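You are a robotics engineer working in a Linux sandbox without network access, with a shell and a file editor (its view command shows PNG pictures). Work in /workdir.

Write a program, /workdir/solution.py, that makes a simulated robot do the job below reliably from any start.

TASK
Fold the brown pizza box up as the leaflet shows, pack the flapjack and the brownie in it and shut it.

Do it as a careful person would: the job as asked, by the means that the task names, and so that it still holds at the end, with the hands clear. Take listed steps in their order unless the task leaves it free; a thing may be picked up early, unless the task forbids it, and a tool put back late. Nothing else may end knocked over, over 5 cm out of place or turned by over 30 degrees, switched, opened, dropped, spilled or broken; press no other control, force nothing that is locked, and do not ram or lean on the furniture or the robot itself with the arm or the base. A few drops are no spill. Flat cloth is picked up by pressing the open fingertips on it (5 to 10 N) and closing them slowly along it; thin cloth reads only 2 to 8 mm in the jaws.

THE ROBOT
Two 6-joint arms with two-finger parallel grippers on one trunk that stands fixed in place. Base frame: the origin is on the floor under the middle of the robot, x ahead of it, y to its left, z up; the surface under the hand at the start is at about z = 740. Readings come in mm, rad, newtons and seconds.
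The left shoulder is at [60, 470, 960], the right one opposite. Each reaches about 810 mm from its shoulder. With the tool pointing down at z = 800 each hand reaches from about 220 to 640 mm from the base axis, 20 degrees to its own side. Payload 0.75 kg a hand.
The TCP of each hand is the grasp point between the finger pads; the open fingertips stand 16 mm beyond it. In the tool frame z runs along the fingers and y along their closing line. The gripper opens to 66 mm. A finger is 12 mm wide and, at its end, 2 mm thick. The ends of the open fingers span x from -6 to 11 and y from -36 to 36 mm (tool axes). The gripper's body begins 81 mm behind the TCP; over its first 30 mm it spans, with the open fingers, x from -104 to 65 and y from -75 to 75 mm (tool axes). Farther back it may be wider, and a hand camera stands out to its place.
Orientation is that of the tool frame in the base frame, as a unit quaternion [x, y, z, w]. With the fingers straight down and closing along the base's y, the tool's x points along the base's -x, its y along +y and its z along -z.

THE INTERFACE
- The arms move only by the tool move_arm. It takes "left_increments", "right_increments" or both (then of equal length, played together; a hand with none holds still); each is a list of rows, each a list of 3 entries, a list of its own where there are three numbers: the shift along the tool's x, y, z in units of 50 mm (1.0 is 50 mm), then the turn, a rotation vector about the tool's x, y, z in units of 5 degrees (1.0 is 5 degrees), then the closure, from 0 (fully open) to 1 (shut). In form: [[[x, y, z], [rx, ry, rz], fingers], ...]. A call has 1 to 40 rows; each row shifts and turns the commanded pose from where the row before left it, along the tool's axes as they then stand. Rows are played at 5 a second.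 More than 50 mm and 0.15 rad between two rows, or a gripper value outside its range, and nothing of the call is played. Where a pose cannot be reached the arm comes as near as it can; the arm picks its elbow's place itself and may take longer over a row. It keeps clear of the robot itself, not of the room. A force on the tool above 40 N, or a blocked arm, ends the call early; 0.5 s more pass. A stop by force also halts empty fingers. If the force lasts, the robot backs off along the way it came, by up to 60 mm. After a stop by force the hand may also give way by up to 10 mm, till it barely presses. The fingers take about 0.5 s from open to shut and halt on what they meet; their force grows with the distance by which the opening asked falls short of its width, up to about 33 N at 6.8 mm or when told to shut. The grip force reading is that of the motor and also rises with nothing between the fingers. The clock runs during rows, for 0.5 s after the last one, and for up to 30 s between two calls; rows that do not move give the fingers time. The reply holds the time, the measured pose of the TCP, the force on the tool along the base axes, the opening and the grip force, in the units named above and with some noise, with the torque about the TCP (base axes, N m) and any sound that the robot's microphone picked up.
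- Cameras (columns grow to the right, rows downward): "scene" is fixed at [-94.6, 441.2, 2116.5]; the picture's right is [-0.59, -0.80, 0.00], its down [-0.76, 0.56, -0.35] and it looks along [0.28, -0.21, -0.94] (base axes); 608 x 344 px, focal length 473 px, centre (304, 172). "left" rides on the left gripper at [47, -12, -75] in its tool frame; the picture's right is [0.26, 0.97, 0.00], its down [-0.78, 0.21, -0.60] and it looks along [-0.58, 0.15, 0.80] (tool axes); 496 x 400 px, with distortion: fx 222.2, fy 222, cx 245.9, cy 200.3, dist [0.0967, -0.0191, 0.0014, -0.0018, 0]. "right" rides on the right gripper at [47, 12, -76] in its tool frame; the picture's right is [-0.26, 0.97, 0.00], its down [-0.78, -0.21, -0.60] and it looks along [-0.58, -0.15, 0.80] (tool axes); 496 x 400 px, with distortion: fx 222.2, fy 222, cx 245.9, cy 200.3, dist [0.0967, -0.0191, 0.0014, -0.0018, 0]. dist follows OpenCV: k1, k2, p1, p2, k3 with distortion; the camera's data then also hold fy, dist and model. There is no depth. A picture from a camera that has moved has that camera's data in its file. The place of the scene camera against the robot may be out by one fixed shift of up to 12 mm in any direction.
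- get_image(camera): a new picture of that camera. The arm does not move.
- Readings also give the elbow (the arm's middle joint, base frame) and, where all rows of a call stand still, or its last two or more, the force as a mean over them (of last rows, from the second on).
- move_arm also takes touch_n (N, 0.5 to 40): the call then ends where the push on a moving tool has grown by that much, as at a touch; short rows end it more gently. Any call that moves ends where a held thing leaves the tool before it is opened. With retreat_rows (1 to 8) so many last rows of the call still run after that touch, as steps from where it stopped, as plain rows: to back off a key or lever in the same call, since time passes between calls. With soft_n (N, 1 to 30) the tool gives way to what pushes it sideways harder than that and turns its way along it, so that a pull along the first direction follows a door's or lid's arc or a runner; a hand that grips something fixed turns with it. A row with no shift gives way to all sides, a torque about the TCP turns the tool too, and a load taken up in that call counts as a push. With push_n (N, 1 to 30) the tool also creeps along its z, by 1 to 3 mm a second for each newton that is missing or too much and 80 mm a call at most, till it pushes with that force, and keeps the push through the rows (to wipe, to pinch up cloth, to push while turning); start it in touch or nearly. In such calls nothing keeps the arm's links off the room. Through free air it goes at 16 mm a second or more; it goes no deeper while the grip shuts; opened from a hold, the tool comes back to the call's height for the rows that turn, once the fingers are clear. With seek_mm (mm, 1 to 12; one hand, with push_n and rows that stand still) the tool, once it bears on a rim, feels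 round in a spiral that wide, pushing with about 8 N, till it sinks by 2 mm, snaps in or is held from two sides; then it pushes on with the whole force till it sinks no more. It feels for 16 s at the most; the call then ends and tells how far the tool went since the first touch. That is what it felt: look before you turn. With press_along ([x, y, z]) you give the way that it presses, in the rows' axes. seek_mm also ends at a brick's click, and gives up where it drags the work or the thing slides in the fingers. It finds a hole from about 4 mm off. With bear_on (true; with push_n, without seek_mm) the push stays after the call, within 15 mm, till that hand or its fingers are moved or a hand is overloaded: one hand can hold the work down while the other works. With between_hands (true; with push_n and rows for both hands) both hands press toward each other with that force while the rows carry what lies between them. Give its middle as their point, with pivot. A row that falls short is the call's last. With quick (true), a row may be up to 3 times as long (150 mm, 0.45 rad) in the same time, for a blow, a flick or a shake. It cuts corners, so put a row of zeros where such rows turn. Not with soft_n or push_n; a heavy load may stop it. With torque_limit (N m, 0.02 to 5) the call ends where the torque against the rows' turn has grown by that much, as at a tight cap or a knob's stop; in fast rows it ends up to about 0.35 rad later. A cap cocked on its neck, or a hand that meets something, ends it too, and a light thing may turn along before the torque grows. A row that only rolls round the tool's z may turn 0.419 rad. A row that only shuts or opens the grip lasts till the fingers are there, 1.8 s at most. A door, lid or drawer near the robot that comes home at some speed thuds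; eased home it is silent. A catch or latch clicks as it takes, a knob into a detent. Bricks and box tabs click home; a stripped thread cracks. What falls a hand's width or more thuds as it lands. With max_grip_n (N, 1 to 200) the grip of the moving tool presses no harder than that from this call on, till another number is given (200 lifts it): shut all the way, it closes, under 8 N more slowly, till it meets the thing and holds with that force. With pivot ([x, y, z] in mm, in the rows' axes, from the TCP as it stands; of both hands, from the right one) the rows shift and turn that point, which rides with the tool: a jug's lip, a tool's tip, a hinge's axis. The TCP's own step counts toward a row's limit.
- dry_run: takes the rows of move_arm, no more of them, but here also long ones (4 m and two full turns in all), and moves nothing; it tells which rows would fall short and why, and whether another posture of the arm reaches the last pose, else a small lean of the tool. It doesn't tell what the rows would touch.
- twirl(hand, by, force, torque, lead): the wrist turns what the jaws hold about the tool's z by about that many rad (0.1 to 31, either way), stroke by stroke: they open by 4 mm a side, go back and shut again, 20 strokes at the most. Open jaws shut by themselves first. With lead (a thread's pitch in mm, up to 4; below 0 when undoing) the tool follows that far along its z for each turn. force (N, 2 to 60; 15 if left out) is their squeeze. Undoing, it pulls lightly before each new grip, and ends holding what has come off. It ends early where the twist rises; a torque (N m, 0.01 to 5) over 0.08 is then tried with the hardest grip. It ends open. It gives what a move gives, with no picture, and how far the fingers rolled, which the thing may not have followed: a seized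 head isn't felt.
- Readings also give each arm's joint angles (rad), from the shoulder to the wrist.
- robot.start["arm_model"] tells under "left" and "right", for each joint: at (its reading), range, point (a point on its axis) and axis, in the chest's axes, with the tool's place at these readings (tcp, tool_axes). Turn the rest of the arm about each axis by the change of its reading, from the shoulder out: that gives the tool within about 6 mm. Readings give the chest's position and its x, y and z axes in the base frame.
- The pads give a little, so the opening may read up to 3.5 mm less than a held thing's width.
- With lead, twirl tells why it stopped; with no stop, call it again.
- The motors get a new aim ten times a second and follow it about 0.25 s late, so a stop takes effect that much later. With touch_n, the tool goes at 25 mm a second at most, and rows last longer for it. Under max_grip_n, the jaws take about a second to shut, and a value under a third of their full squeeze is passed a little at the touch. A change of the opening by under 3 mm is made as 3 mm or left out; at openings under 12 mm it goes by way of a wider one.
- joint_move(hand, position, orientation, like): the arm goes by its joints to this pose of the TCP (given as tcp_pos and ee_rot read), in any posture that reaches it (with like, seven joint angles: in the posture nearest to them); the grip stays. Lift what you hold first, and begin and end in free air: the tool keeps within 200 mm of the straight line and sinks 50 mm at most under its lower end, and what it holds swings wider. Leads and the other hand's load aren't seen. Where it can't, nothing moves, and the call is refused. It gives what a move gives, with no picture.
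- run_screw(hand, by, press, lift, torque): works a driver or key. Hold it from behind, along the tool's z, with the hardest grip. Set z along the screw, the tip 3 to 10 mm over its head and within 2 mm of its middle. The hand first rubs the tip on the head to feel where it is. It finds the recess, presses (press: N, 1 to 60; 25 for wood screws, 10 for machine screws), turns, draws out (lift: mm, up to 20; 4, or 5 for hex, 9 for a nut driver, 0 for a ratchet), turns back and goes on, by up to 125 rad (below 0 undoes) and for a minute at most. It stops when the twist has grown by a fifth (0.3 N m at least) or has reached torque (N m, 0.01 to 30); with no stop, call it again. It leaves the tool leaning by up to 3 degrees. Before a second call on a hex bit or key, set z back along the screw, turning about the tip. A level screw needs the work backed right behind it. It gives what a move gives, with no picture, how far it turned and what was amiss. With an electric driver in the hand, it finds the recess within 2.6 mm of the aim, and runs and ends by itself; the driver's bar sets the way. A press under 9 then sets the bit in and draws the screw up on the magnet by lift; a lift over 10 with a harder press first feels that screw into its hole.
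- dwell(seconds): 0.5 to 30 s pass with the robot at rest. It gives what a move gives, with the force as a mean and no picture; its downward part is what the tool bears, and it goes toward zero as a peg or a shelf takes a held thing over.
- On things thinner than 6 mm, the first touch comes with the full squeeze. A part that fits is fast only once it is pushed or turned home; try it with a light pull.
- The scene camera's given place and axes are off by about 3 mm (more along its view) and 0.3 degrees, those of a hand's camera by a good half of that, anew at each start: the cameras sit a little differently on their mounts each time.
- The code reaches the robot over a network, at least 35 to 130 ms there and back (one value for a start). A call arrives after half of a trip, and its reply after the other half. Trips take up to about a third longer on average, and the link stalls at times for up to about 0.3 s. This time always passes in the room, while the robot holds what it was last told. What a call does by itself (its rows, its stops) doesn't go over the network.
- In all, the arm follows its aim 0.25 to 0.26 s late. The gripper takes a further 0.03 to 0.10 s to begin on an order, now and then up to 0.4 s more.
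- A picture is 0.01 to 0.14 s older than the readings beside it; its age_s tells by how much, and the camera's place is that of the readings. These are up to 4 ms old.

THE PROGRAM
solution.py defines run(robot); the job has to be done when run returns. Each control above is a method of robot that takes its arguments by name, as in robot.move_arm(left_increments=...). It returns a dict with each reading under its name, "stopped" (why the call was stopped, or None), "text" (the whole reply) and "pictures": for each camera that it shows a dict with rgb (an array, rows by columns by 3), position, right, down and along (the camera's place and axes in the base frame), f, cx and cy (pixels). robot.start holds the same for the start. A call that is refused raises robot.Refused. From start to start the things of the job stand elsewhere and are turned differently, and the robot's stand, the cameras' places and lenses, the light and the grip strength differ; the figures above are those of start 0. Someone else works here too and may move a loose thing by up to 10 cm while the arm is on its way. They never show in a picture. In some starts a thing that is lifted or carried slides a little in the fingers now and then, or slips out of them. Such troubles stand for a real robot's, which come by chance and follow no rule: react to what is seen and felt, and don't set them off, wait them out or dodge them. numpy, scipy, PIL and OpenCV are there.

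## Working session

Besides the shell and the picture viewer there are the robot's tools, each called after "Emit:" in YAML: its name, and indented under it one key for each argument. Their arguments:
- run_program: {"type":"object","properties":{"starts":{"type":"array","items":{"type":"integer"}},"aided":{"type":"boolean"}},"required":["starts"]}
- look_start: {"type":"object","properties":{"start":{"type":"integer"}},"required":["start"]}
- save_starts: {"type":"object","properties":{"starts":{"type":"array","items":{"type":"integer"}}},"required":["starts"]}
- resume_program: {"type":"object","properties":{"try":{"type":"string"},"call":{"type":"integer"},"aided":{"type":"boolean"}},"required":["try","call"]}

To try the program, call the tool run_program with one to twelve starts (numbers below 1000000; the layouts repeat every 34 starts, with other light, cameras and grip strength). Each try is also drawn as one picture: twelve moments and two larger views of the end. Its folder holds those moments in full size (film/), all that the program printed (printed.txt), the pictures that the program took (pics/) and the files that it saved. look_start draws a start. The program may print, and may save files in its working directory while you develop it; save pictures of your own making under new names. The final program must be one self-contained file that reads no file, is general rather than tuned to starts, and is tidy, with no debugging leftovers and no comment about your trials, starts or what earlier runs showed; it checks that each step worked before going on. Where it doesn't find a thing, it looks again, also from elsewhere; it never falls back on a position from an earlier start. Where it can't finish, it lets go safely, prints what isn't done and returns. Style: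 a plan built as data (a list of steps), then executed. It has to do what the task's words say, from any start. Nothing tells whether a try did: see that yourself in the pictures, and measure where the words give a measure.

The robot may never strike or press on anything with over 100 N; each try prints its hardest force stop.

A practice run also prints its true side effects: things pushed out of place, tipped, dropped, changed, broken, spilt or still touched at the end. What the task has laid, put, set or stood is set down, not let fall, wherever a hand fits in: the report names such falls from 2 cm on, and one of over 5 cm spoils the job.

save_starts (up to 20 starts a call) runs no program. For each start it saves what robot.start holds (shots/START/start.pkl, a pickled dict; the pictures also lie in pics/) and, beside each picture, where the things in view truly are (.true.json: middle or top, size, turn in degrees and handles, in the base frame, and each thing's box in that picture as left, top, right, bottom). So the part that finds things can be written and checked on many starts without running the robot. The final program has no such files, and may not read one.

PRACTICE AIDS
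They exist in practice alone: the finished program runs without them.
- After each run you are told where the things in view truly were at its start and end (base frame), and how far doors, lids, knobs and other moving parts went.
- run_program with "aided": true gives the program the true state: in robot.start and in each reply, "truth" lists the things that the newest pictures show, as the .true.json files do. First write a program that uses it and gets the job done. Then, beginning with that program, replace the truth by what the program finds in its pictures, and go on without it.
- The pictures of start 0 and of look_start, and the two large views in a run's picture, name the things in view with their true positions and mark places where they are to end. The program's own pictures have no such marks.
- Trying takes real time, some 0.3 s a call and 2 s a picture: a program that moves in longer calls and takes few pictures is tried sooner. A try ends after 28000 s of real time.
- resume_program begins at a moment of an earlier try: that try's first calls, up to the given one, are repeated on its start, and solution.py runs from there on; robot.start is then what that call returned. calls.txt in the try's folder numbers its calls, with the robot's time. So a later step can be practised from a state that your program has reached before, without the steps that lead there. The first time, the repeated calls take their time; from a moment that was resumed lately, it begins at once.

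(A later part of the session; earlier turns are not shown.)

```bash
cd /workdir; cat src/l_run.py src/k_bars.py
```

```text
# ---------------------------------------------------------------- the plan and carrying it out

ATTEMPTS = 6
PREPARATIONS = 20                      # moves of the box or the bars ahead of one step


def make_plan(flapjack, brownie):
    """The leaflet's steps, with the bars packed before the lid is shut."""
    wings = [Crease(f'{side} wing', 50, 91, 90) for side in SIDES]
    raise_lid = RaiseLid(wings)
    return [
        *[Crease(f'{side} wall', 57.7, 89, 85, [f'{side} front ear', f'{side} back ear']) for side in SIDES],
        *[Ear(side, end) for end in ('front', 'back') for side in SIDES],
        RaiseFront(),
        RollFront(),
        *wings,
        Crease('flap', 50, 62, 45),
        raise_lid,
        Pack(flapjack, 36, 2, raise_lid),
        Pack(brownie, -31, -88, raise_lid),
        Shut(),
    ]


def slide_box(rig, path):
    """Move the box along a path and see where it gets to. Tells whether there was a path."""
    if len(path):
        Slide().along(rig, path)
        rig.withdraw()
        inspect(rig, [{}])
    return len(path) > 0


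def keep_track(rig, stations, step, bar):
    """Find a lost bar. One that is nowhere to be seen may lie under the raised lid."""
    try:
        seek_bar(rig, bar)
    except Trouble:
        if not rig.room.lid_raised:
            raise
        bar.expect_place(place_of(rig.room.box.pose @ shift(0, LID_MIDDLE)), 30, 30)
        slide_box(rig, stations.path_away(step, bar))
        seek_bar(rig, bar)


def prepare(rig, stations, steps):
    """Bring the box to where the first of the steps can be done, with no bar in the way. Gives its cast."""
    room, moves = rig.room, 0
    for _ in range(PREPARATIONS):
        for bar in room.bars:
            if bar.lost:
                keep_track(rig, stations, steps[0], bar)
            lay_flat(rig, bar)
        if steps[0].make_ready(rig, steps[1:]):
            continue
        needs = stations.needs(steps, stations.choose(steps, moves))
        if any(make_way(rig, bar, needs) for bar in room.bars):
            continue
        floor, places = needs[0]
        blocking = [bar for bar in room.bars if in_the_way(bar, floor, places, 4)]
        if any(nudge(rig, bar, TOP_CONTACTS) for bar in blocking):
            continue
        if blocking:
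            raise Trouble('a bar is in the way')
        if len(places) == 1:
            return Casting(rig, steps[0], room.box.angles).best(places[0])
        slide_box(rig, places)
        moves += 1
    raise Trouble('the box did not get to its place')


def seen_done(rig, step, guesses):
    """Take the hands away and look whether the step has worked."""
    for _ in range(2):
        rig.recover()
        try:
            inspect(rig, guesses, step.focus)
            return step.done(rig)
        except Trouble as trouble:
            print(f'{step.title}: {trouble}')
    raise Trouble('the box cannot be made out')


def carry_out(rig, stations, steps):
    """Do the first of the steps, till it is seen to be done."""
    step = steps[0]
    for _ in range(ATTEMPTS):
        for earlier in step.relies_on:
            if not earlier.done(rig):
                with suppress(Trouble):
                    carry_out(rig, stations, [earlier] + steps)
        guesses = [{}]
        try:
            cast = prepare(rig, stations, steps)
            guesses += step.mishaps + step.course[-1:]
            lead, *helps = cast.roles
            step.perform(rig, Hand(rig, cast.arm, lead), *(Hand(rig, rig.other(cast.arm), role) for role in helps))
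            guesses.reverse()
        except Trouble as trouble:
            print(f'{step.title}: {trouble}')
        if seen_done(rig, step, guesses):
            return
    raise Trouble(f'could not {step.title}')


def run(robot):
    rig, bars = Rig(robot), [Bar(name) for name in TINTS]
    plan = make_plan(*bars)
    try:
        survey(rig, bars)
        stations = Stations(rig)
        while plan:
            carry_out(rig, stations, plan)
            plan.pop(0)
        print('The box is folded, packed and shut.')
    except (Trouble, robot.Refused) as trouble:
        print(f'Given up: {trouble}. Not done:', '; '.join(step.title for step in plan))
        with suppress(Trouble, robot.Refused):
            rig.recover()


# ---------------------------------------------------------------- handling the bars

BAR_GRIP = 4.0                         # well under what dents them
LIFT = 42.0
HANDY = 6.0                            # with this much to spare, a bar is within reach
# Held so lightly, a bar droops unless it is taken by its middle.
GRIP_TILTS, GRIP_ROLLS = grid(range(-50, 51, 10), (0, 180)).T
GRIPS = shift(0, 6 * sin(GRIP_TILTS), 4 + 5 * sin(abs(GRIP_TILTS))) @ pointing(90, GRIP_TILTS, GRIP_ROLLS)
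GRIP_COSTS = abs(GRIP_TILTS) / 12
ALL_GRIPS = slice(None)
PACKING_GRIPS = abs(GRIP_TILTS) <= 20  # these fit into the box
PLAIN_GRIPS = GRIP_TILTS % 20 == 0
# Where shut fingers may touch a bar to nudge it: frames whose x points the way that they go.
SIDE_CONTACTS = [turn('z', heading) @ shift(-26, along) for heading in (0, 180) for along in (-35, 0, 35)]
SIDE_CONTACTS += [turn('z', heading) @ shift(-62.5) for heading in (90, 270)]
TOP_CONTACTS = [shift(x, y, BAR.thickness) @ turn('z', heading)
                for x, y, heading in grid((-12, 12), (-42, 0, 42), range(0, 360, 45))]
TOP_TOUCH = 3.0                        # enough to draw a bar along, and well under what dents it
NUDGE_TILTS = np.array([0, 10, 20, 30, 38, 44, 50])
GYRATION = 56.0                        # how far from its middle the friction under a bar acts


def spare_at(rig, arm, poses, gap, bar):
    """How much an arm has to spare with its hand at each of the poses, where it may touch only that bar.
    With no bar given, the loose things do not count."""
    spare = np.minimum(arm.solve(poses)[1], ENOUGH)
    able = spare > 0
    if able.any():
        balls = placed(poses[able], hand_balls(gap))
        loose = 2 * apart(balls, thinned(rig.room.loose_balls(bar), 12)) + 8 if bar else np.inf
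        spare[able] = np.minimum(spare[able], np.minimum(rig.room.clearance(balls), loose).min(1))
    return spare


def grip_spare(rig, arm, bar, poses, grips=ALL_GRIPS):
    """For each pose of a bar and each grip, how much the arm has to spare in taking it or laying it down so."""
    hands = poses[..., None, :, :] @ GRIPS[grips]
    spare = np.minimum(*(spare_at(rig, arm, shift(z=z) @ hands, OPEN, bar) for z in (0, 50))) - GRIP_COSTS[grips]
    return np.minimum(spare, rig.room.clearance(placed(poses, BAR_BALLS)).min(-1, keepdims=True) + 18)


def ease(rig, poses, grips=PACKING_GRIPS):
    """How much an arm has to spare in reaching for a bar at each of the poses, in the best of these grips."""
    return np.max([grip_spare(rig, arm, None, poses, grips) for arm in rig.arms], (0, -1))


def bar_room(rig, bar, poses):
    """How much room a bar has on the table at each of the poses."""
    balls = placed(poses, BAR_BALLS)
    room = np.minimum(rig.room.clearance(balls, low=True), apart(balls, thinned(rig.room.loose_balls(bar), 12)) + 8)
    return np.minimum(room, rig.room.support(balls[..., :3]) - 15).min(-1)


def settle(rig, arm, way):
    """Go to a waypoint, and tell the shift that makes up for how far off the fingers come to rest."""
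    rig.go(arm, [replace(way, rest=1)])
    return shift(*(way.pose - arm.tip)[:3, 3].clip(-4, 4) / 2)


def check_bar(arm):
    if not arm.holds_bar:
        raise Trouble(f'the {arm.name} hand has no bar in it')


def take_bar(rig, arm, bar, grip):
    rig.travel_to(arm, shift(z=50) @ bar.pose @ grip, OPEN)
    rig.confirm(arm, bar)
    correction = settle(rig, arm, Way(shift(z=22) @ bar.pose @ grip))
    rig.confirm(arm, bar)
    pose = correction @ bar.pose @ grip
    rig.go(arm, [Way(shift(z=22) @ pose), Way(pose, pace=8)])
    for rise in (0, 3, 6, 9):          # so light a grip does not close while the fingertips rub on the table
        rig.go(arm, [Way(shift(z=rise) @ pose, 0, rest=5)], max_grip_n=BAR_GRIP)
    check_bar(arm)
    bar.fallen = True                  # unless it gets laid down
    rig.go(arm, [Way(shift(z=LIFT) @ pose, 0, pace=8)])
    check_bar(arm)


def lay_bar(rig, arm, bar, grip, target, height):
    """Carry the bar that is held to so high over its target, lower it, let go and rise again."""
    pose = target @ grip
    rig.travel_to(arm, shift(z=height) @ pose, 0, bar, grip)
    pose = settle(rig, arm, Way(shift(z=15) @ pose, 0, pace=12)) @ pose
    check_bar(arm)
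    rig.go(arm, [Way(pose, 0, pace=4, rest=1)])
    free = arm.width + 9
    rig.go(arm, [Way(pose, free, rest=4)])
    rig.room.put(bar, place_of(target))
    bar.fallen = False
    rig.go(arm, [Way(shift(z=max(height, 50)) @ pose, free, pace=12)], max_grip_n=FULL_GRIP)


def move_bar(rig, arm, bar, grip, target, height):
    """Take a bar to the target. If that fails while the bar is still held, it is laid back."""
    bar.lost = True
    take_bar(rig, arm, bar, grip)
    try:
        lay_bar(rig, arm, bar, grip, target, height)
    except Trouble:
        if arm.holds_bar:
            arm.sync()
            lay_bar(rig, arm, bar, grip, bar.pose, LIFT)
        else:
            bar.expect_place(place_of(arm.tip @ inv(grip)), 30, 30)
        raise


def hindrance(clashes):
    """How bad it is to be in the way of these needs: the sooner the worse."""
    return np.r_[100, .85 ** np.arange(1, len(clashes))] @ clashes


def bar_hindrance(bar, needs):
    return hindrance([bar.height > 0 or in_the_way(bar, *need) for need in needs])


def parking_spots(rig, bar, needs, most):
    """Poses for a bar and their merit. Best are those clear of all needs; of use are those that hinder less than
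    so much, and those from which an arm can take the bar on to one of these."""
    room = rig.room
    poses = on_table(*grid(range(-10, 790, 30), range(-610, 950, 30), range(0, 180, 30)).T)
    poses = poses[(room.support(poses[:, :3, 3]) > 55) & (cdist(poses[:, :3, 3], room.cut_off).min(1) > 90)]
    poses = poses[bar_room(rig, bar, poses) > 15]
    poses = poses[ease(rig, poses) > 2 * HANDY]
    gaps = np.array([bar_gap(poses[:, None], thinned(floor, 8), on_table(*places[::-2].T)).min(1)
                     for floor, places in needs])
    hinders = hindrance(gaps < BAR_GAP + 6)
    merit = np.where(hinders > 0, gaps[0].clip(0, 45) / 9 - 3 * hinders, 24 + gaps.min(0).clip(0, 65) / 5)
    merit = direct = np.where(hinders <= most, merit, -np.inf)
    for arm in () if bar.handed_on else rig.arms:
        spare = grip_spare(rig, arm, bar, poses, PLAIN_GRIPS)
        onward = np.where(spare > 8, direct[:, None], -np.inf).max(0, initial=-np.inf)
        merit = np.maximum(merit, np.where(spare > 10, onward + spare / 4, -np.inf).max(1) - 14)
    return poses[np.isfinite(merit)], merit[np.isfinite(merit)]


def parking_options(rig, bar, spots, merit):
    """Score, arm, grip and pose for laying a bar on one of the spots."""
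    for arm in rig.arms:
        pick = grip_spare(rig, arm, bar, bar.pose)
        for k, about in itertools.product(np.flatnonzero(pick > 0), (0, 180)):
            targets = spots @ turn('z', about)
            spare = np.minimum(grip_spare(rig, arm, bar, targets, [k])[:, 0], pick[k])
            far = norm((targets - bar.pose)[:, :3, 3], axis=1)
            turned = abs(wrap(atan(targets[:, 1, 0], targets[:, 0, 0]) - bar.state[2]))
            scores = merit - far / 120 - turned / 60 - np.maximum(14 - spare, 0) ** 2 / 20
            scores[(spare < 2) | (far + turned < 25)] = -np.inf
            best = np.argsort(-scores)[:6]
            yield from ((scores[n], arm, GRIPS[k], targets[n]) for n in best if scores[n] > -np.inf)


def park(rig, bar, needs, most=0):
    """Lay a bar aside, where it hinders the needs by so much at the most. Tells whether there was a place for it."""
    for _ in range(6):
        options = list(parking_options(rig, bar, *parking_spots(rig, bar, needs, most)))
        if not options:
            break
        _, arm, grip, target = max(options, key=lambda option: option[0])
        start, end = (arm.solve(shift(z=LIFT) @ pose @ grip)[0] for pose in (bar.pose, target))
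        if rig.route(arm, start, end, 0, bar, grip) is not None:
            move_bar(rig, arm, bar, grip, target, LIFT)
            rig.confirm(arm, bar)
            bar.lost, bar.handed_on = False, bar_hindrance(bar, needs) > most
            rig.go_home(arm)
            return True
        rig.room.cut_off.append(target[:3, 3])
    return False


def pushed(contact, far):
    """Where a bar gets to, in its own frame, when a finger goes so far along the x of a frame on its side."""
    pose = shift()
    for _ in range(int(far / 5)):
        lever = (pose @ contact - pose)[1::-1, 3] * [-1, 1] / GYRATION
        step = np.linalg.solve(np.eye(2) + np.outer(lever, lever), 5 * contact[:2, 0])
        pose = shift(*step) @ pose @ turn('z', np.degrees(lever @ step / GYRATION))
    return pose


def stroke(rig, arm, bar, contact, far):
    """The waypoints, in the bar's frame, by which shut fingers best go so far from a contact, and their merit.
    The fingers may lean differently at the two ends."""
    azimuth, roll, tilt = grid(range(0, 360, 20), range(0, 360, 90), NUDGE_TILTS).T
    hands = shift(z=5 * sin(tilt)) @ pointing(azimuth, tilt, roll)
    if contact[2, 3] == bar.shape.thickness:
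        along, load = np.array([0, 0, far, far]), -TOP_TOUCH * UP
    else:
        overhang = 12 * np.tan(np.radians(tilt + 15)) * np.maximum(-cos(azimuth), 0)
        along, load, hands = np.array([-9, -9, far, far - 8]), 0 * UP, shift(-7 - overhang, 0, 4) @ hands
    points = contact @ shift(along, 0, np.array([45, 0, 0, 45]))
    poses = (points[:, None] @ hands).reshape(2, 2, -1, len(NUDGE_TILTS), 4, 4)
    spare = spare_at(rig, arm, bar.pose @ poses, 0, bar).min(1)
    merit = np.where(spare > -1, np.minimum(spare, 16) - NUDGE_TILTS / 8, -np.inf)
    k = merit.max(2).min(0).argmax()
    above, start, end, away = np.vstack([poses[n, :, k, merit[n, k].argmax()] for n in (0, 1)])
    ways = [Way(above, 0), Way(start, 0, load, pace=8, rest=1), Way(end, 0, load, pace=8), Way(away, 0, pace=8)]
    return merit.max(2)[:, k].min(), ways


def nudging_options(rig, bar, contacts):
    """Score, arm, waypoints and the bar's move for the strokes that make it easier to reach."""
    for contact, far in itertools.product(contacts, (30, 50, 70, 90)):
        moved = np.array([pushed(contact, part * far) for part in (0, .5, 1)])
        room = bar_room(rig, bar, bar.pose @ moved)
        reach = np.minimum([ease(rig, bar.pose @ moved, grips) for grips in (PACKING_GRIPS, ALL_GRIPS)], 16).mean(0)
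        if room[1:].min() >= min(10, room[0] - 3) and reach[-1] > reach[0] + 4:
            for arm in rig.arms:
                merit, ways = stroke(rig, arm, bar, contact, far)
                if merit > -np.inf:
                    yield merit + reach[-1] - far / 25, arm, ways, moved[-1]


def toppling_options(rig, bar):
    """The same for the strokes that tip a bar from its edge onto its face."""
    for heading, arm in itertools.product(turn('z', [0, 180]), rig.arms):
        move = heading @ shift(36)
        room = np.minimum(bar_room(rig, bar, bar.pose @ move @ shift(z=[0, 45])), 20).sum()
        merit, ways = stroke(rig, arm, bar, heading @ shift(-8, 0, 36), 30)
        if merit > -np.inf and room > -30:
            yield merit + room + min(ease(rig, bar.pose @ move), 16), arm, ways, move


def shove(rig, bar, options):
    """Do the best of these strokes. Tells whether there was one."""
    options = list(options)
    if options:
        _, arm, (above, *ways), move = max(options, key=lambda option: option[0])
        bar.lost = True
        rig.travel_to(arm, bar.pose @ above.pose, 0)
        rig.confirm(arm, bar)
        rig.go(arm, ways, bar.pose)
        bar.shape = BAR
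        bar.expect_place(place_of(bar.pose @ move), 12, 10)
        rig.go_home(arm)
    return bool(options)


def nudge(rig, bar, contacts):
    """Slide a bar that is hard to reach along the table by one of the contacts. Tells whether that could be done."""
    return ease(rig, bar.pose) <= HANDY and shove(rig, bar, nudging_options(rig, bar, contacts))


def lay_flat(rig, bar):
    """Tip a bar over if it stands on its edge, till it is seen to lie flat."""
    for _ in range(3):
        if bar.shape is BAR_ON_EDGE and shove(rig, bar, toppling_options(rig, bar)):
            seek_bar(rig, bar)
    if bar.shape is BAR_ON_EDGE:
        raise Trouble(f'the {bar.name} cannot be laid flat')


def make_way(rig, bar, needs):
    """Do what can be done about a bar that is in the way of a need. Tells whether to choose the box's places anew."""
    hinders = bar_hindrance(bar, needs)
    if not hinders:
        return False
    if park(rig, bar, needs, hinders / 2) or bar.parking > PARKING and nudge(rig, bar, SIDE_CONTACTS):
        bar.parking = 2 * PARKING
        return True
    bar.parking *= 3
    return bar.parking < 30 * PARKING


class Pack(Step):
    """Lay a bar across the base of the box."""
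    order = ('put', 'leave')

    def __init__(self, bar, v, front, raise_lid):
        self.bar, self.slot = bar, shift(0, v, CARD) @ turn('z', 90)
        self.front = front             # the bar has to lie behind this line
        self.relies_on = [raise_lid]   # that needs a free spot on the base

    @property
    def title(self):
        return f'pack the {self.bar.name}'

    def situation(self, angles):
        return tuple(np.round(self.bar.state / 5))

    def make_ready(self, rig, later):
        """A bar that is hard to reach waits till the other is out of the way, and is then brought nearer."""
        box, spare = rig.room.box, ease(rig, self.bar.pose)
        if spare > HANDY:
            return False
        if isinstance(later[0], Pack) and ease(rig, later[0].bar.pose) > spare:
            self.bar, later[0].bar = later[0].bar, self.bar
            return True
        needs = [(floor_balls([box.angles]), box.state[None, :3])]
        return nudge(rig, self.bar, SIDE_CONTACTS) or park(rig, self.bar, needs) or nudge(rig, self.bar, TOP_CONTACTS)

    def parts(self, angles):
        return [(self.packing(grip, cost, about) for grip, cost in zip(GRIPS, GRIP_COSTS) for about in (0, 180))]

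    def packing(self, grip, cost, about):
        put, pick = self.slot @ turn('z', about) @ grip, self.bar.pose @ grip
        return Role({'put': [Way(shift(z=75) @ put, 0), Way(put, 0)], 'leave': [Way(shift(z=75) @ put, 60)]}, cost,
                    (shift(z=50) @ pick, pick))

    def perform(self, rig, hand):
        grip = inv(self.bar.pose) @ hand.role.pick[-1]
        move_bar(rig, hand.arm, self.bar, grip, rig.room.box.pose @ hand.role.beats['put'][-1].pose @ inv(grip), 75)

    def done(self, rig):
        room, bar = rig.room, self.bar
        if any(loose.fallen and loose.lost for loose in room.bars):    # it may have knocked the lid down
            inspect(rig, [{'back wall': angle} for angle in (0, 14, 28)], RaiseLid.focus)
        for aside in ASIDE[:2]:
            if bar.lost and not bar.fallen:        # even if it fell into the box, it is to be laid there properly
                find_bar([rig.look_over(room.box.pose[:3, 3], aside)], room, bar)
        u, v, _ = apply(inv(room.box.pose) @ bar.pose, with_column(bar.shape.border[0], 0)).T
        if bar.lost or abs(u).max() > 90 or v.max() > 93 or v.min() < self.front:
            return False
        room.bars.remove(bar)
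        return True
```

```bash
cd /workdir; cat dev/b.sh dev/mockall.sh dev/go.py
```

```text
#!/bin/bash
# build lib.py (for offline tests) and solution.py (with optional experiment tail)
cd /workdir; cat src/[a-z]_*.py > dev/lib.py; cat dev/lib.py $@ > solution.py
#!/bin/bash
# mockall.sh layouts... : two at a time, results in /tmp/mockall.txt
cd /workdir; : > /tmp/mockall.txt
printf '%s\n' "$@" | OMP_NUM_THREADS=1 OPENBLAS_NUM_THREADS=1 xargs -P2 -n1 sh -c './py dev/mock.py $0 >> /tmp/mockall.txt 2>&1'
"""go.py [steps] [verbose] [run_dir step] : build a development solution.py"""
import sys,subprocess,base64,pickle,glob
steps=int(sys.argv[1]) if len(sys.argv)>1 else 99
verbose=int(sys.argv[2]) if len(sys.argv)>2 else 1
state=''
if len(sys.argv)>4:
    d=sorted(glob.glob(f'/workdir/runs/{sys.argv[3]}*'),key=len)[0];raw=open(f'{d}/state{sys.argv[4]}.pkl','rb').read();state=base64.b64encode(raw).decode()
    print('resume',d.split('/')[-1],'call',pickle.loads(raw)['calls'])
import os;extra=open(sys.argv[5]).read() if len(sys.argv)>5 else open(os.environ["EXTRA"]).read() if "EXTRA" in os.environ else ""
open('/tmp/cfg.py','w').write(f'\nSTEPS={steps}\nVERBOSE={verbose}\nSTATE={state!r}\n'+extra)
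subprocess.run(['/workdir/dev/b.sh','dev/tail.py','/tmp/cfg.py'])
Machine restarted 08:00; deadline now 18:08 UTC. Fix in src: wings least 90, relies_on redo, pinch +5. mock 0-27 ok
mock 34/34 ok with wing fix
run 102 (DEV, aided 147,55, injected redo): both shut. solution.py is DEV -> dev/b.sh
final build dev/solution_103.py -> run 150-161
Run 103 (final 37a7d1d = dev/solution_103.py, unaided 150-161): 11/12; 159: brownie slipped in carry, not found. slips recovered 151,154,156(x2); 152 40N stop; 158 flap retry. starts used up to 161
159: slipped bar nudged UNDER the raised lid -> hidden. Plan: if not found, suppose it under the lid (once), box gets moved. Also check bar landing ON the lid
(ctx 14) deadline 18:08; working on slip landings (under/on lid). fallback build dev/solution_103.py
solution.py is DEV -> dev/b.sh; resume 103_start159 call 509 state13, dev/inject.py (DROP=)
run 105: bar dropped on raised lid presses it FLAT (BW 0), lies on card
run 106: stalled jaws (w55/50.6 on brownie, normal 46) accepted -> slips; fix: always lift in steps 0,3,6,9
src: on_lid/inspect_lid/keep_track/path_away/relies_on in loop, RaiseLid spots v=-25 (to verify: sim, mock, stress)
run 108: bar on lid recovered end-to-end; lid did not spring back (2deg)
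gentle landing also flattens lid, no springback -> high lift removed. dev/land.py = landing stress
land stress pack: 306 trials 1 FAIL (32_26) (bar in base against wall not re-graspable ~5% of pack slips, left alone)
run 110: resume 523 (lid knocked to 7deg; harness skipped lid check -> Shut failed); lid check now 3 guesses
```

```bash
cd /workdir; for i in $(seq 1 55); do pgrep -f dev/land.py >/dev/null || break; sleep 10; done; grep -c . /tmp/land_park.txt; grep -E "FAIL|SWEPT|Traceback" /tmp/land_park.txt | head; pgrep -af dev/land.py
```

```text
99
2 40 card done 53s s9 p2 n0 c0  SWEPT 0 
5339 xargs -P2 -n1 sh -c ./py dev/land.py $0 4 40 >> /tmp/land_park.txt 2>&1
5791 sh -c ./py dev/land.py $0 4 40 >> /tmp/land_park.txt 2>&1 24
5813 sh -c ./py dev/land.py $0 4 40 >> /tmp/land_park.txt 2>&1 26
```

```bash
cd /workdir; cat dev/land.py; for i in $(seq 1 40); do pgrep -f dev/land.py >/dev/null || break; sleep 10; done; grep -c . /tmp/land_park.txt; grep -E "FAIL|SWEPT|Traceback" /tmp/land_park.txt | head
```

```text
"""land.py layout trials [seed0]: bars that slip anywhere on their way and bounce; ideal robot. KIND=pack|park"""
import sys,os,copy
head=open('/workdir/dev/stress.py').read().split('lay=G[')[0]
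exec(head)
from copy import deepcopy
KIND=os.environ.get('KIND','pack')
lay=G['lay_bar'];TRUE={}
def under_lid(rig,pose):
    lid=[o for n,o in zip(BOX.names,BOX.outlines(rig.room.box.state)) if n in('lid','flap','back wall')]
    pts=apply(pose,with_column(BAR.border[0],0))[:,:2]
    return np.mean([any(cv2.pointPolygonTest(o[:,:2].astype(np.float32),tuple(map(float,p)),False)>0 for o in lid) for p in pts])
def lay_bar(rig,arm,bar,grip,target,height):
    T['slip']-=1;room=rig.room
    if T['slip']==0:
        path=rig.route(arm,arm.goal,arm.solve(shift(z=height)@target@grip)[0],0,bar,grip)
        for _ in range(200 if path is not None else 0):
            q=path[rnd.integers(len(path))];c=arm.forward(q)@inv(grip);h=c[2,3]-TABLE
            p=place_of(c)+rnd.normal(size=3)*np.array([.16,.16,.15])*h;pose=on_table(*p);u,v,_=place_of(inv(room.box.pose)@pose)
            balls=placed(pose,BAR_BALLS);others=[b.balls() for b in room.bars if b is not bar]
            if room.clearance(balls).min()<1 or room.support(balls[:,:3]).min()<-10 or others and apart(balls,np.vstack(others)).min()<0: continue
            angles=room.box.angles;kind='table';u0,v0,_=place_of(inv(room.box.pose)@c)
            if angles['back wall']>10 and abs(u0)<75 and 110<v0<330:
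                if apart(balls,placed(room.box.pose,raised_balls([angles|{'back wall':0}]))).min()<0 or abs(u)>80 or not 100<v<320: continue
                kind='lid';TRUE['flat']=True
            elif apart(balls,placed(room.box.pose,raised_balls([angles]))).min()<0: continue
            elif angles['back wall']>10 and under_lid(rig,pose)>.4: kind='under'
            elif apart(balls,room.box.balls()).min()<0: kind='card'
            if os.environ.get('ONLY',kind)!=kind: TRUE.pop('flat',0);continue
            T['kind']=kind;TRUE[bar.name]=p
            rig.play({arm:[arm.aim(q)]});M.soft=False;arm.width=0;log('  slip',kind,p,'box frame',np.r_[u,v],'ease',ease(rig,pose));raise Trouble('slip')
    lay(rig,arm,bar,grip,target,height);TRUE[bar.name]=place_of(target)
def seek_bar(rig,bar):
    if rig.room.box.angles['back wall']>10 and under_lid(rig,on_table(*TRUE[bar.name]))>.4: log('  hidden');raise Trouble('not found')
    rig.room.put(bar,TRUE[bar.name]+rnd.normal(size=3)*[1,1,1]);bar.lost=False;log('  seek',bar.name,bar.state[:3],'ease',ease(rig,bar.pose))
def inspect(rig,guesses,*a,**k):
    box=rig.room.box;box.expect_angles({'back wall':0} if {'back wall':0} in guesses and TRUE.pop('flat',0) else guesses[0],1);box.expect_place(box.state[:3]+rnd.normal(size=3)*[2,2,.7],1,1)
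def shoved(r,rig,bar,o):
    if r: TRUE[bar.name]=bar.state[:3]+rnd.normal(size=3)*[4,4,5]
wrapf(None,'shove',shoved)
def slid(r,s,rig,path):
    floor=floor_balls([rig.room.box.angles])
    for b in rig.room.bars:
        g=bar_gap(on_table(*TRUE[b.name]),floor,on_table(*np.array(path).T))
        if g.min()<min(4,g[0]-3): log('  SWEPT',b.name)
wrapf(Slide,'along',slid)
RaiseLid.done=lambda s,rig:rig.room.box.angles['back wall']>17
G.update(lay_bar=lay_bar,seek_bar=seek_bar,inspect=inspect);Rig.confirm=lambda *a:None
rnd=np.random.default_rng(i);T=dict(slip=-1)
M=Mock();rig=M.rig=Rig(M);l,b,places=pickle.load(open('/workdir/dev/rooms.pkl','rb'))[i]
for a in rig.arms: a.q=a.goal=rig.home(a);a.tip=a.forward(a.q);a.sync()
rig.room.leaflet=l;rig.room.box=Thing(BOX,b);rig.room.bars=[Bar(n) for n in TINTS]
for bar,p in zip(rig.room.bars,places): rig.room.put(bar,p);TRUE[bar.name]=np.array(p)
plan=make_plan(*rig.room.bars);st=Stations(rig);st.choose(plan,0)
while KIND=='pack' and len(plan)>3: carry_out(rig,st,plan);plan.pop(0)
keep={id(x):x for x in (BOX,BAR,BAR_ON_EDGE,Mock.start)}
for v in st.known.values(): keep[id(v)]=v
base=(M,rig,plan,st,dict(TRUE))
for seed in range(S0,S0+N):
    M,rig,plan,st,t0=deepcopy(base,dict(keep));TRUE.clear();TRUE.update(t0)
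    rnd=np.random.default_rng([i,seed]);T=dict(slip=rnd.choice([1,2] if KIND=='pack' else [1,2,2,3,3]),kind='none');LOG.clear();t=time.time();out=io.StringIO();res='done'
    try:
        with contextlib.redirect_stdout(out):
            while plan: log('==',plan[0].title);carry_out(rig,st,plan);plan.pop(0)
    except Trouble as e: res='FAIL'
    L='\n'.join(LOG);os.makedirs('/tmp/land',exist_ok=True);open(f'/tmp/land/{KIND}{i}_{seed}.txt','w').write(L+'\n'+out.getvalue())
    if res=='FAIL':
        for x in rig.room.bars: x.state[:3]=TRUE[x.name]
        thing=lambda t:dict(vars(t),shape=t.shape is BOX)
        pickle.dump(dict(arms=[dict(vars(a)) for a in rig.arms],leaflet=l,box=thing(rig.room.box),bars=[thing(b) for b in rig.room.bars],left=len(plan)),open(f'/tmp/land/{KIND}{i}_{seed}.pkl','wb'))
    tr=[x.split(': ')[-1] for x in out.getvalue().splitlines() if not x.endswith('slip')]
    print(i,seed,T['kind'],res,f'{time.time()-t:.0f}s',*(f'{k[0]}{L.count("  "+k+" ")}' for k in('slide','park','nudge')),f'c{L.count("TOP")}','hidden'*('hidden' in L),'SWEPT'*('SWEPT' in L),len(tr),set(tr) or '',flush=True)
104
2 40 card done 53s s9 p2 n0 c0  SWEPT 0 
```

```bash
cd /workdir; cut -c1-200 /tmp/land/park2_40.txt | head -70; grep -n "def bar_gap" -A14 src/h_plan.py; grep -n "BAR_GAP" src/*.py
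```

```text
== fold up the right wall
  seek flapjack [ 317. -188.  -95.] ease 24.166666666666668
  seek brownie [ 556. -248.  -78.] ease 25.0
  park flapjack [ 320. -430.  -90.] False 
  slide [380. -60. -15.]
== fold up the left wall
  slide [428.  11.  -1.]
  slide [500.  60.   9.]
== fold in the right front ear
  slide [400.  30. -15.]
== fold in the left front ear
== fold in the right back ear
  slide [360.   0. -15.]
== fold in the left back ear
== fold up the front wall
== roll the inner wall over and lock it
  slide [ 360. -120.    1.]
== fold up the right wing
== fold up the left wing
  slide [ 320. -150.  -23.]
== fold up the flap
== raise the lid
  slide [320. -60. -23.]
== pack the flapjack
== pack the brownie
  slip card [ 358. -131. -106.] box frame [ 59. -53.] ease 25.0
  seek brownie [ 356. -132. -104.] ease 25.0
  cannot brownie [ 356. -132. -104.] False 
  cannot brownie [ 356. -132. -104.] False 
  cannot brownie [ 356. -132. -104.] False 
  cannot brownie [ 356. -132. -104.] False 
  slide [340.  30.  -7.]
  SWEPT brownie
  park brownie [ 350. -160.  -90.] False 
== shut the lid
pack the brownie: slip
25:def bar_gap(bar_poses, floor, box_poses):
26-    """The gap between a bar and some balls that lie in the box's frame, as seen from above."""
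27-    points = apply(inv(box_poses) @ bar_poses, with_column(BAR.border[0], 0))
28-    return cKDTree(floor[:, :2]).query(points[..., :2])[0].min(-1)
29-
30-
31-def crowding(bars, floor, places, gap=BAR_GAP):
32-    """For each bar and each place of the box, whether the bar is in the way of those balls."""
33-    gaps = np.array([bar_gap(bar.pose, floor, on_table(*places.T)) for bar in bars])
34-    return gaps.reshape(len(bars), len(places)) < gap
35-
36-
37-def in_the_way(bar, floor, places, least=BAR_GAP - 6):
38-    """Whether those balls come too near the bar at one place of the box, or on its way along several."""
39-    gaps = bar_gap(bar.pose, floor, on_table(*places.T))
src/h_plan.py:8:BAR_GAP = 20.0                         # a bar that comes nearer than this to the work is in its way
src/h_plan.py:31:def crowding(bars, floor, places, gap=BAR_GAP):
src/h_plan.py:37:def in_the_way(bar, floor, places, least=BAR_GAP - 6):
src/h_plan.py:87:            crowds = crowding(bars, floor, places[able], BAR_GAP + 10 * (able < len(self.places)))
src/h_plan.py:146:        crowded = crowding(room.bars, floor, np.array(corners[2:] + [end]), BAR_GAP - 6).any(1)
src/k_bars.py:130:    hinders = hindrance(gaps < BAR_GAP + 6)
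```

```bash
cd /workdir; python3 dev/go.py 99 1; cp solution.py /tmp/mocksrc.py; dev/b.sh; awk 'length>120' solution.py | wc -l; SRC=/tmp/mocksrc.py dev/mockall.sh $(seq 0 33); cat /tmp/mockall.txt
```

```text
0
Still running in the background as job /tmp/bash_jobs.1000/9a7c24036f59 (pid 5920).
```

```bash
cd /workdir; cat src/a_geometry.py src/b_arm.py
```

```text
"""Fold the pizza box as its leaflet shows, pack the two bars in it and shut it.

Lengths are in mm, angles in degrees, forces in N. Poses are 4 x 4 matrices.
"""
import itertools
import re
from contextlib import suppress
from copy import copy
from dataclasses import dataclass, replace

import cv2
import numpy as np
from scipy import ndimage, optimize
from scipy.sparse import coo_matrix
from scipy.sparse.csgraph import dijkstra
from scipy.spatial import cKDTree
from scipy.spatial.distance import cdist
from scipy.spatial.transform import Rotation

TABLE = 740.0                          # height of the table top
PLATE_FRONT, PLATE_TOP, PLATE_END = 175.0, 850.0, 675.0      # the robot's mounting plate, with some room round it


class Trouble(Exception):
    """A step did not work."""


# ---------------------------------------------------------------- geometry

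inv = np.linalg.inv
norm = np.linalg.norm


def sin(degrees):
    return np.sin(np.radians(degrees))


def cos(degrees):
    return np.cos(np.radians(degrees))


def atan(y, x):
    return np.degrees(np.arctan2(y, x))


def acos(x):
    return np.degrees(np.arccos(np.clip(x, -1, 1)))


def wrap(degrees, period=360):
    return (degrees + period / 2) % period - period / 2


def unit(v):
    return v / (norm(v, axis=-1, keepdims=True) + 1e-12)


def shift(x=0.0, y=0.0, z=0.0):
    xyz = np.stack(np.broadcast_arrays(x, y, z), -1)
    m = np.tile(np.eye(4), xyz.shape[:-1] + (1, 1))
    m[..., :3, 3] = xyz
    return m


def turn(axis, degrees):
    i, j = {'x': (1, 2), 'y': (2, 0), 'z': (0, 1)}[axis]
    m = np.tile(np.eye(4), np.shape(degrees) + (1, 1))
    m[..., i, i] = m[..., j, j] = cos(degrees)
    m[..., j, i] = sin(degrees)
    m[..., i, j] = -m[..., j, i]
    return m


def frame(position, axes):
    m = shift(*position)
    m[:3, :3] = axes
    return m


def on_table(x, y, yaw):
    return shift(x, y, TABLE) @ turn('z', yaw)


def place_of(pose):
    """x, y and yaw of a pose that lies on the table."""
    return np.array([pose[0, 3], pose[1, 3], atan(pose[1, 0], pose[0, 0])])


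def from_vector(v):
    """The pose given by a shift and a rotation vector."""
    return frame(v[:3], Rotation.from_rotvec(v[3:], degrees=True).as_matrix())


def to_vector(pose):
    return np.r_[pose[:3, 3], Rotation.from_matrix(pose[:3, :3]).as_rotvec(degrees=True)]


def apply(pose, points):
    return points @ np.swapaxes(pose[..., :3, :3], -1, -2) + pose[..., None, :3, 3]


def between(a, b, mm, degrees):
    """Poses from just after a up to b, no farther apart than given."""
    v = to_vector(inv(a) @ b)
    count = int(np.ceil(max(norm(v[:3]) / mm, norm(v[3:]) / degrees, 1e-3)))
    return [a @ from_vector(v * k / count) for k in range(1, count + 1)]


def grid(*axes):
    return np.stack(np.meshgrid(*axes, indexing='ij'), -1).reshape(-1, len(axes)).astype(float)


def batches(array, size):
    return np.array_split(array, len(array) // size + 1)


def pointing(azimuth, tilt, roll=0.0):
    """Fingers lean toward the azimuth, away from straight down; at roll 0 the jaws close across that way."""
    return turn('z', azimuth) @ turn('y', 180 - tilt) @ turn('z', roll)


# ---------------------------------------------------------------- the arms

OPEN = 66.0
FULL_GRIP = 200
BAR_WIDTHS = 42.0, 57.0                # what the opening reads with a bar in the jaws
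TIP = shift(5, 0, 16)                  # between the finger ends, from the TCP; all hand poses are of this point
AXES = 'zyyzyz'
LIMITS = np.array([[-120, -95, 15, -168, 27, -168], [120, 70, 168, 168, 119, 168]])  # the wrist stays bent one way
REACH = 601.0                          # shoulder to wrist
STIFFNESS = 1.3                        # N for each mm that the fingers are off their aim, roughly
SAG = np.array([0, -.15, -.17, -.34, -.17, 0])        # degrees per N m of the arm's own weight
GIVE = np.array([.63, .26, .27, .57, .54, 2.9])       # degrees per N m of load
MOST_GIVE = 5.6                                       # with more, the arm counts as blocked
PLAY = np.array([.24, .04, .14, .19, .17, .34])       # degrees by which friction holds a joint back ...
PLAY_PER_WEIGHT = np.array([0, .09, .13, 0, 0, 0])    # ... and more per N m that it bears

# The hand as balls (x, y, z, radius). The fingers' y counts from their pads.
FINGER_BALLS = np.array([[0, 1, -6, 6], [-2, 3, -22, 10], [-5, 6, -45, 16], [-8, 10, -72, 22]], float)
FINGER_CORNERS = np.array([[6, -1, 1], [6, 4, 1], [-6, -1, 1], [19, 28, -55], [14, 45, -90], [-35, -1, -90],
                           [-35, 45, -90]], float)
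BODY_BALLS = np.array([[x, y, -115, 27] for x in (-21, 3) for y in (-55, -19, 19, 55)]
                      + [[42, y, -107, 24] for y in (-10, 10)]
                      + [[-62, 0, -142, 36], [-98, 0, -142, 36]]
                      + [[-8, 0, z, 38] for z in (-160, -195, -228)], float)
FOREARM_BALLS = np.array([[0, 0, z, 36] for z in range(0, 290, 40)], float)
UPPER_ARM_BALLS = 5


def hand_balls(gap):
    finger = FINGER_BALLS + [0, gap / 2, 0, 0]
    return np.vstack([finger, finger * [1, -1, 1, 1], BODY_BALLS])


UPPER_HAND = hand_balls(0)[:, 2] < -30
ARM = slice(len(UPPER_HAND), None)     # the balls of forearm and upper arm


def placed(pose, balls):
    centres = apply(pose, balls[..., :3])
    return np.concatenate([centres, np.broadcast_to(balls[..., 3:], centres.shape[:-1] + (1,))], -1)


def thinned(balls, cell):
    return balls[np.unique(np.round(balls[:, :3] / cell), axis=0, return_index=True)[1]]


def apart(a, b):
    """The gap between each of the balls a and the nearest of the balls b."""
    flat = a.reshape(-1, 4)
    gaps = [(cdist(some[:, :3], b[:, :3]) - b[:, 3]).min(1) for some in batches(flat, 2000)]
    return (np.concatenate(gaps) - flat[:, 3]).reshape(a.shape[:-1])


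@dataclass
class Way:
    """A waypoint of one hand."""
    pose: np.ndarray
    gap: float = OPEN
    load: tuple = (0, 0, 0)            # the force that the fingers are to exert there
    pace: float = 20                   # mm a row
    rest: int = 0                      # rows to stand still there

    def within(self, pose):
        return replace(self, pose=pose @ self.pose, load=pose[:3, :3] @ self.load)


class Arm:
    """Kinematics and compliance of one arm. Joint angles are true ones, and alike for both sides."""

    def __init__(self, name, start):
        self.name = name
        self.side = 1 if name == 'left' else -1
        model = start['arm_model'][name]
        point = np.array(model['point'])
        self.shoulder = point[1] + np.round(start['chest position'])
        upper = point[3] - point[1]
        self.upper, self.fore = norm(upper), norm(point[5] - point[3])
        self.bend = atan(norm(upper[:2]), upper[2]) - np.degrees(model['at'][1])
        self.hand = shift(z=norm(model['tcp'] - point[5])) @ TIP
        self.offset = np.zeros(6)      # true minus read joint angles
        self.seat = np.eye(4)          # takes the arm from where it should be mounted to where it is
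        self.lean = np.zeros(6)        # the way that each joint last turned
        self.load = np.zeros(3)
        self.balks = []                # postures at which the robot would not go on
        self.read(start)
        self.gap = OPEN if self.width > OPEN - 3 else self.width
        self.mount = inv(self.read_tip) @ camera_pose(start['pictures'][name])   # as the robot takes it to be
        self.camera = self.mount       # as it is found to be
        self.sync()

    def frames(self, q):
        """The frames of the six joints and of the fingertips."""
        links = [shift(), shift(self.upper * sin(self.bend), 0, self.upper * cos(self.bend)),
                 shift(z=self.fore), shift(), shift(), self.hand]
        frames = [self.seat @ shift(*self.shoulder)]
        for j, link in enumerate(links):
            joint = frames.pop() @ turn(AXES[j], q[..., j])
            frames += [joint, joint @ link]
        return frames

    def forward(self, q):
        return self.frames(q)[-1]

    def solve(self, tip):
        """Joint angles for these poses, and how far inside the arm's range they lie (about in mm)."""
        wrist = inv(self.seat) @ tip @ inv(self.hand)
        w = wrist[..., :3, 3] - self.shoulder
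        out, far = norm(w[..., :2], axis=-1), norm(w, axis=-1)
        azimuth, rise = atan(w[..., 1], w[..., 0]), atan(w[..., 2], out)
        excess = self.upper ** 2 - self.fore ** 2
        lift = 90 - self.bend - rise - acos((far ** 2 + excess) / (2 * self.upper * far))
        pitch = 90 - rise + acos((far ** 2 - excess) / (2 * self.fore * far))
        m = turn('y', -pitch) @ turn('z', -azimuth) @ wrist
        q = np.stack([azimuth, lift, pitch - lift, atan(m[..., 1, 2], m[..., 0, 2]),
                      acos(m[..., 2, 2]), atan(m[..., 2, 1], -m[..., 2, 0])], -1)
        return q, np.minimum(self.slack(q), np.minimum(REACH - far, out - 170))

    def slack(self, q):
        housing = np.maximum(88 - q[..., 4], 125 - np.abs(q[..., 5]))   # it meets the forearm
        balking = [norm(q - balk, axis=-1) / 4 - 4 for balk in self.balks]
        return 2 * np.min([np.minimum(q - LIMITS[0], LIMITS[1] - q).min(-1), housing, *balking], 0)

    def balls(self, q, gap):
        """The hand, then forearm and upper arm, as balls."""
        frames = self.frames(q)
        upper = np.array([[0, 0, z, 45] for z in np.linspace(0, self.upper, UPPER_ARM_BALLS)])
        return np.concatenate([placed(frames[-1], hand_balls(gap)), placed(frames[2], FOREARM_BALLS),
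                               placed(frames[1], upper)], -2)

    def read(self, reply):
        axes = Rotation.from_quat(reply[self.name + '_ee_rot']).as_matrix()
        self.read_tip = frame(reply[self.name + '_tcp_pos'], axes) @ TIP
        self.q = self.solve(self.seat @ self.read_tip)[0] + self.offset
        self.tip = self.forward(self.q)
        self.width, self.force = reply[self.name + '_grip_width'], np.array(reply[self.name + '_wrist_force'])

    @property
    def holds_bar(self):
        return self.gap == 0 and BAR_WIDTHS[0] < self.width < BAR_WIDTHS[1]

    def sync(self):
        """Take the place that the unloaded arm has got to as the one that it was sent to."""
        self.goal, self.load = self.q, np.zeros(3)
        self.sent = self.command(self.q, lean=self.lean)

    def command(self, q, load=(0, 0, 0), lean=0):
        """The TCP pose to ask for, so that the soft joints come to rest at q under that load."""
        frames = self.frames(q)
        at = np.array([f[:3, 3] for f in frames])
        axes = np.array([f[:3, 'xyz'.index(a)] for f, a in zip(frames, AXES)])

        def torque(point, force, joints):
            return (np.cross(point - at[:6], force) * axes).sum(1) * (np.arange(6) < joints) / 1000

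        weight = (torque((at[1] + at[2]) / 2, [0, 0, -7.8], 2) + torque((at[2] + at[3]) / 2, [0, 0, -7.8], 4)
                  + torque(apply(frames[6], np.array([[-5, 0, -136]]))[0], [0, 0, -8.8], 6))
        give = GIVE * torque(at[6], load, 6)
        give /= max(1, abs(give).max() / MOST_GIVE)
        ahead = SAG * weight + give + lean * (PLAY + PLAY_PER_WEIGHT * abs(weight))
        return inv(self.seat) @ self.forward(q - self.offset + ahead) @ inv(TIP)

    def aim(self, q):
        """The TCP pose and the opening to ask for, with q as the next goal."""
        self.lean = np.clip(self.lean + (q - self.goal) / .11, -1, 1)
        self.goal = q
        return self.command(q, self.load, self.lean), self.gap

    def aims(self, ways):
        """The aims that lead through the waypoints on straight lines."""
        aims = []
        for way in ways:
            poses = between(self.forward(self.goal), way.pose, way.pace, 6)
            loads = np.linspace(self.load, way.load, len(poses) + 1)[1:]
            self.gap = way.gap
            for pose, self.load in zip(poses, loads):
                q, slack = self.solve(pose)
                if slack < -10 or abs(q - self.goal).max() > 40:
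                    raise Trouble(f'the {self.name} hand cannot reach')
                aims.append(self.aim(q))
            aims += aims[-1:] * way.rest
        return aims

    def brace(self, load, count):
        """So many aims by which the hand stays where it is and comes to exert that force."""
        aims = []
        for self.load in np.linspace(self.load, load, count + 1)[1:]:
            aims.append(self.aim(self.goal))
        return aims

    def rows(self, pose, gap, count):
        """So many rows for move_arm that lead from the last aim to this one."""
        whole, rows = to_vector(inv(self.sent) @ pose), []
        for k in range(count):
            step = to_vector(inv(from_vector(whole * k / count)) @ from_vector(whole * (k + 1) / count))
            rows.append([(step[:3] / 50).tolist(), (step[3:] / 5).tolist(), float(1 - gap / OPEN)])
        self.sent = pose
        return rows

    def swing(self, a, b):
        """Joint angles on the straight way in joint space from just after a up to b."""
        tips = self.forward(np.linspace(a, b, 9))[:, :3, 3]
        count = max(norm(np.diff(tips, axis=0), axis=1).max() * 8 / 44, norm(b - a) / 8.5, 1)
        return np.linspace(a, b, int(np.ceil(count)) + 1)[1:]


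def camera_pose(picture):
    return frame(picture['position'], Rotation.from_matrix(
        np.array([picture['right'], picture['down'], picture['along']]).T).as_matrix())
```

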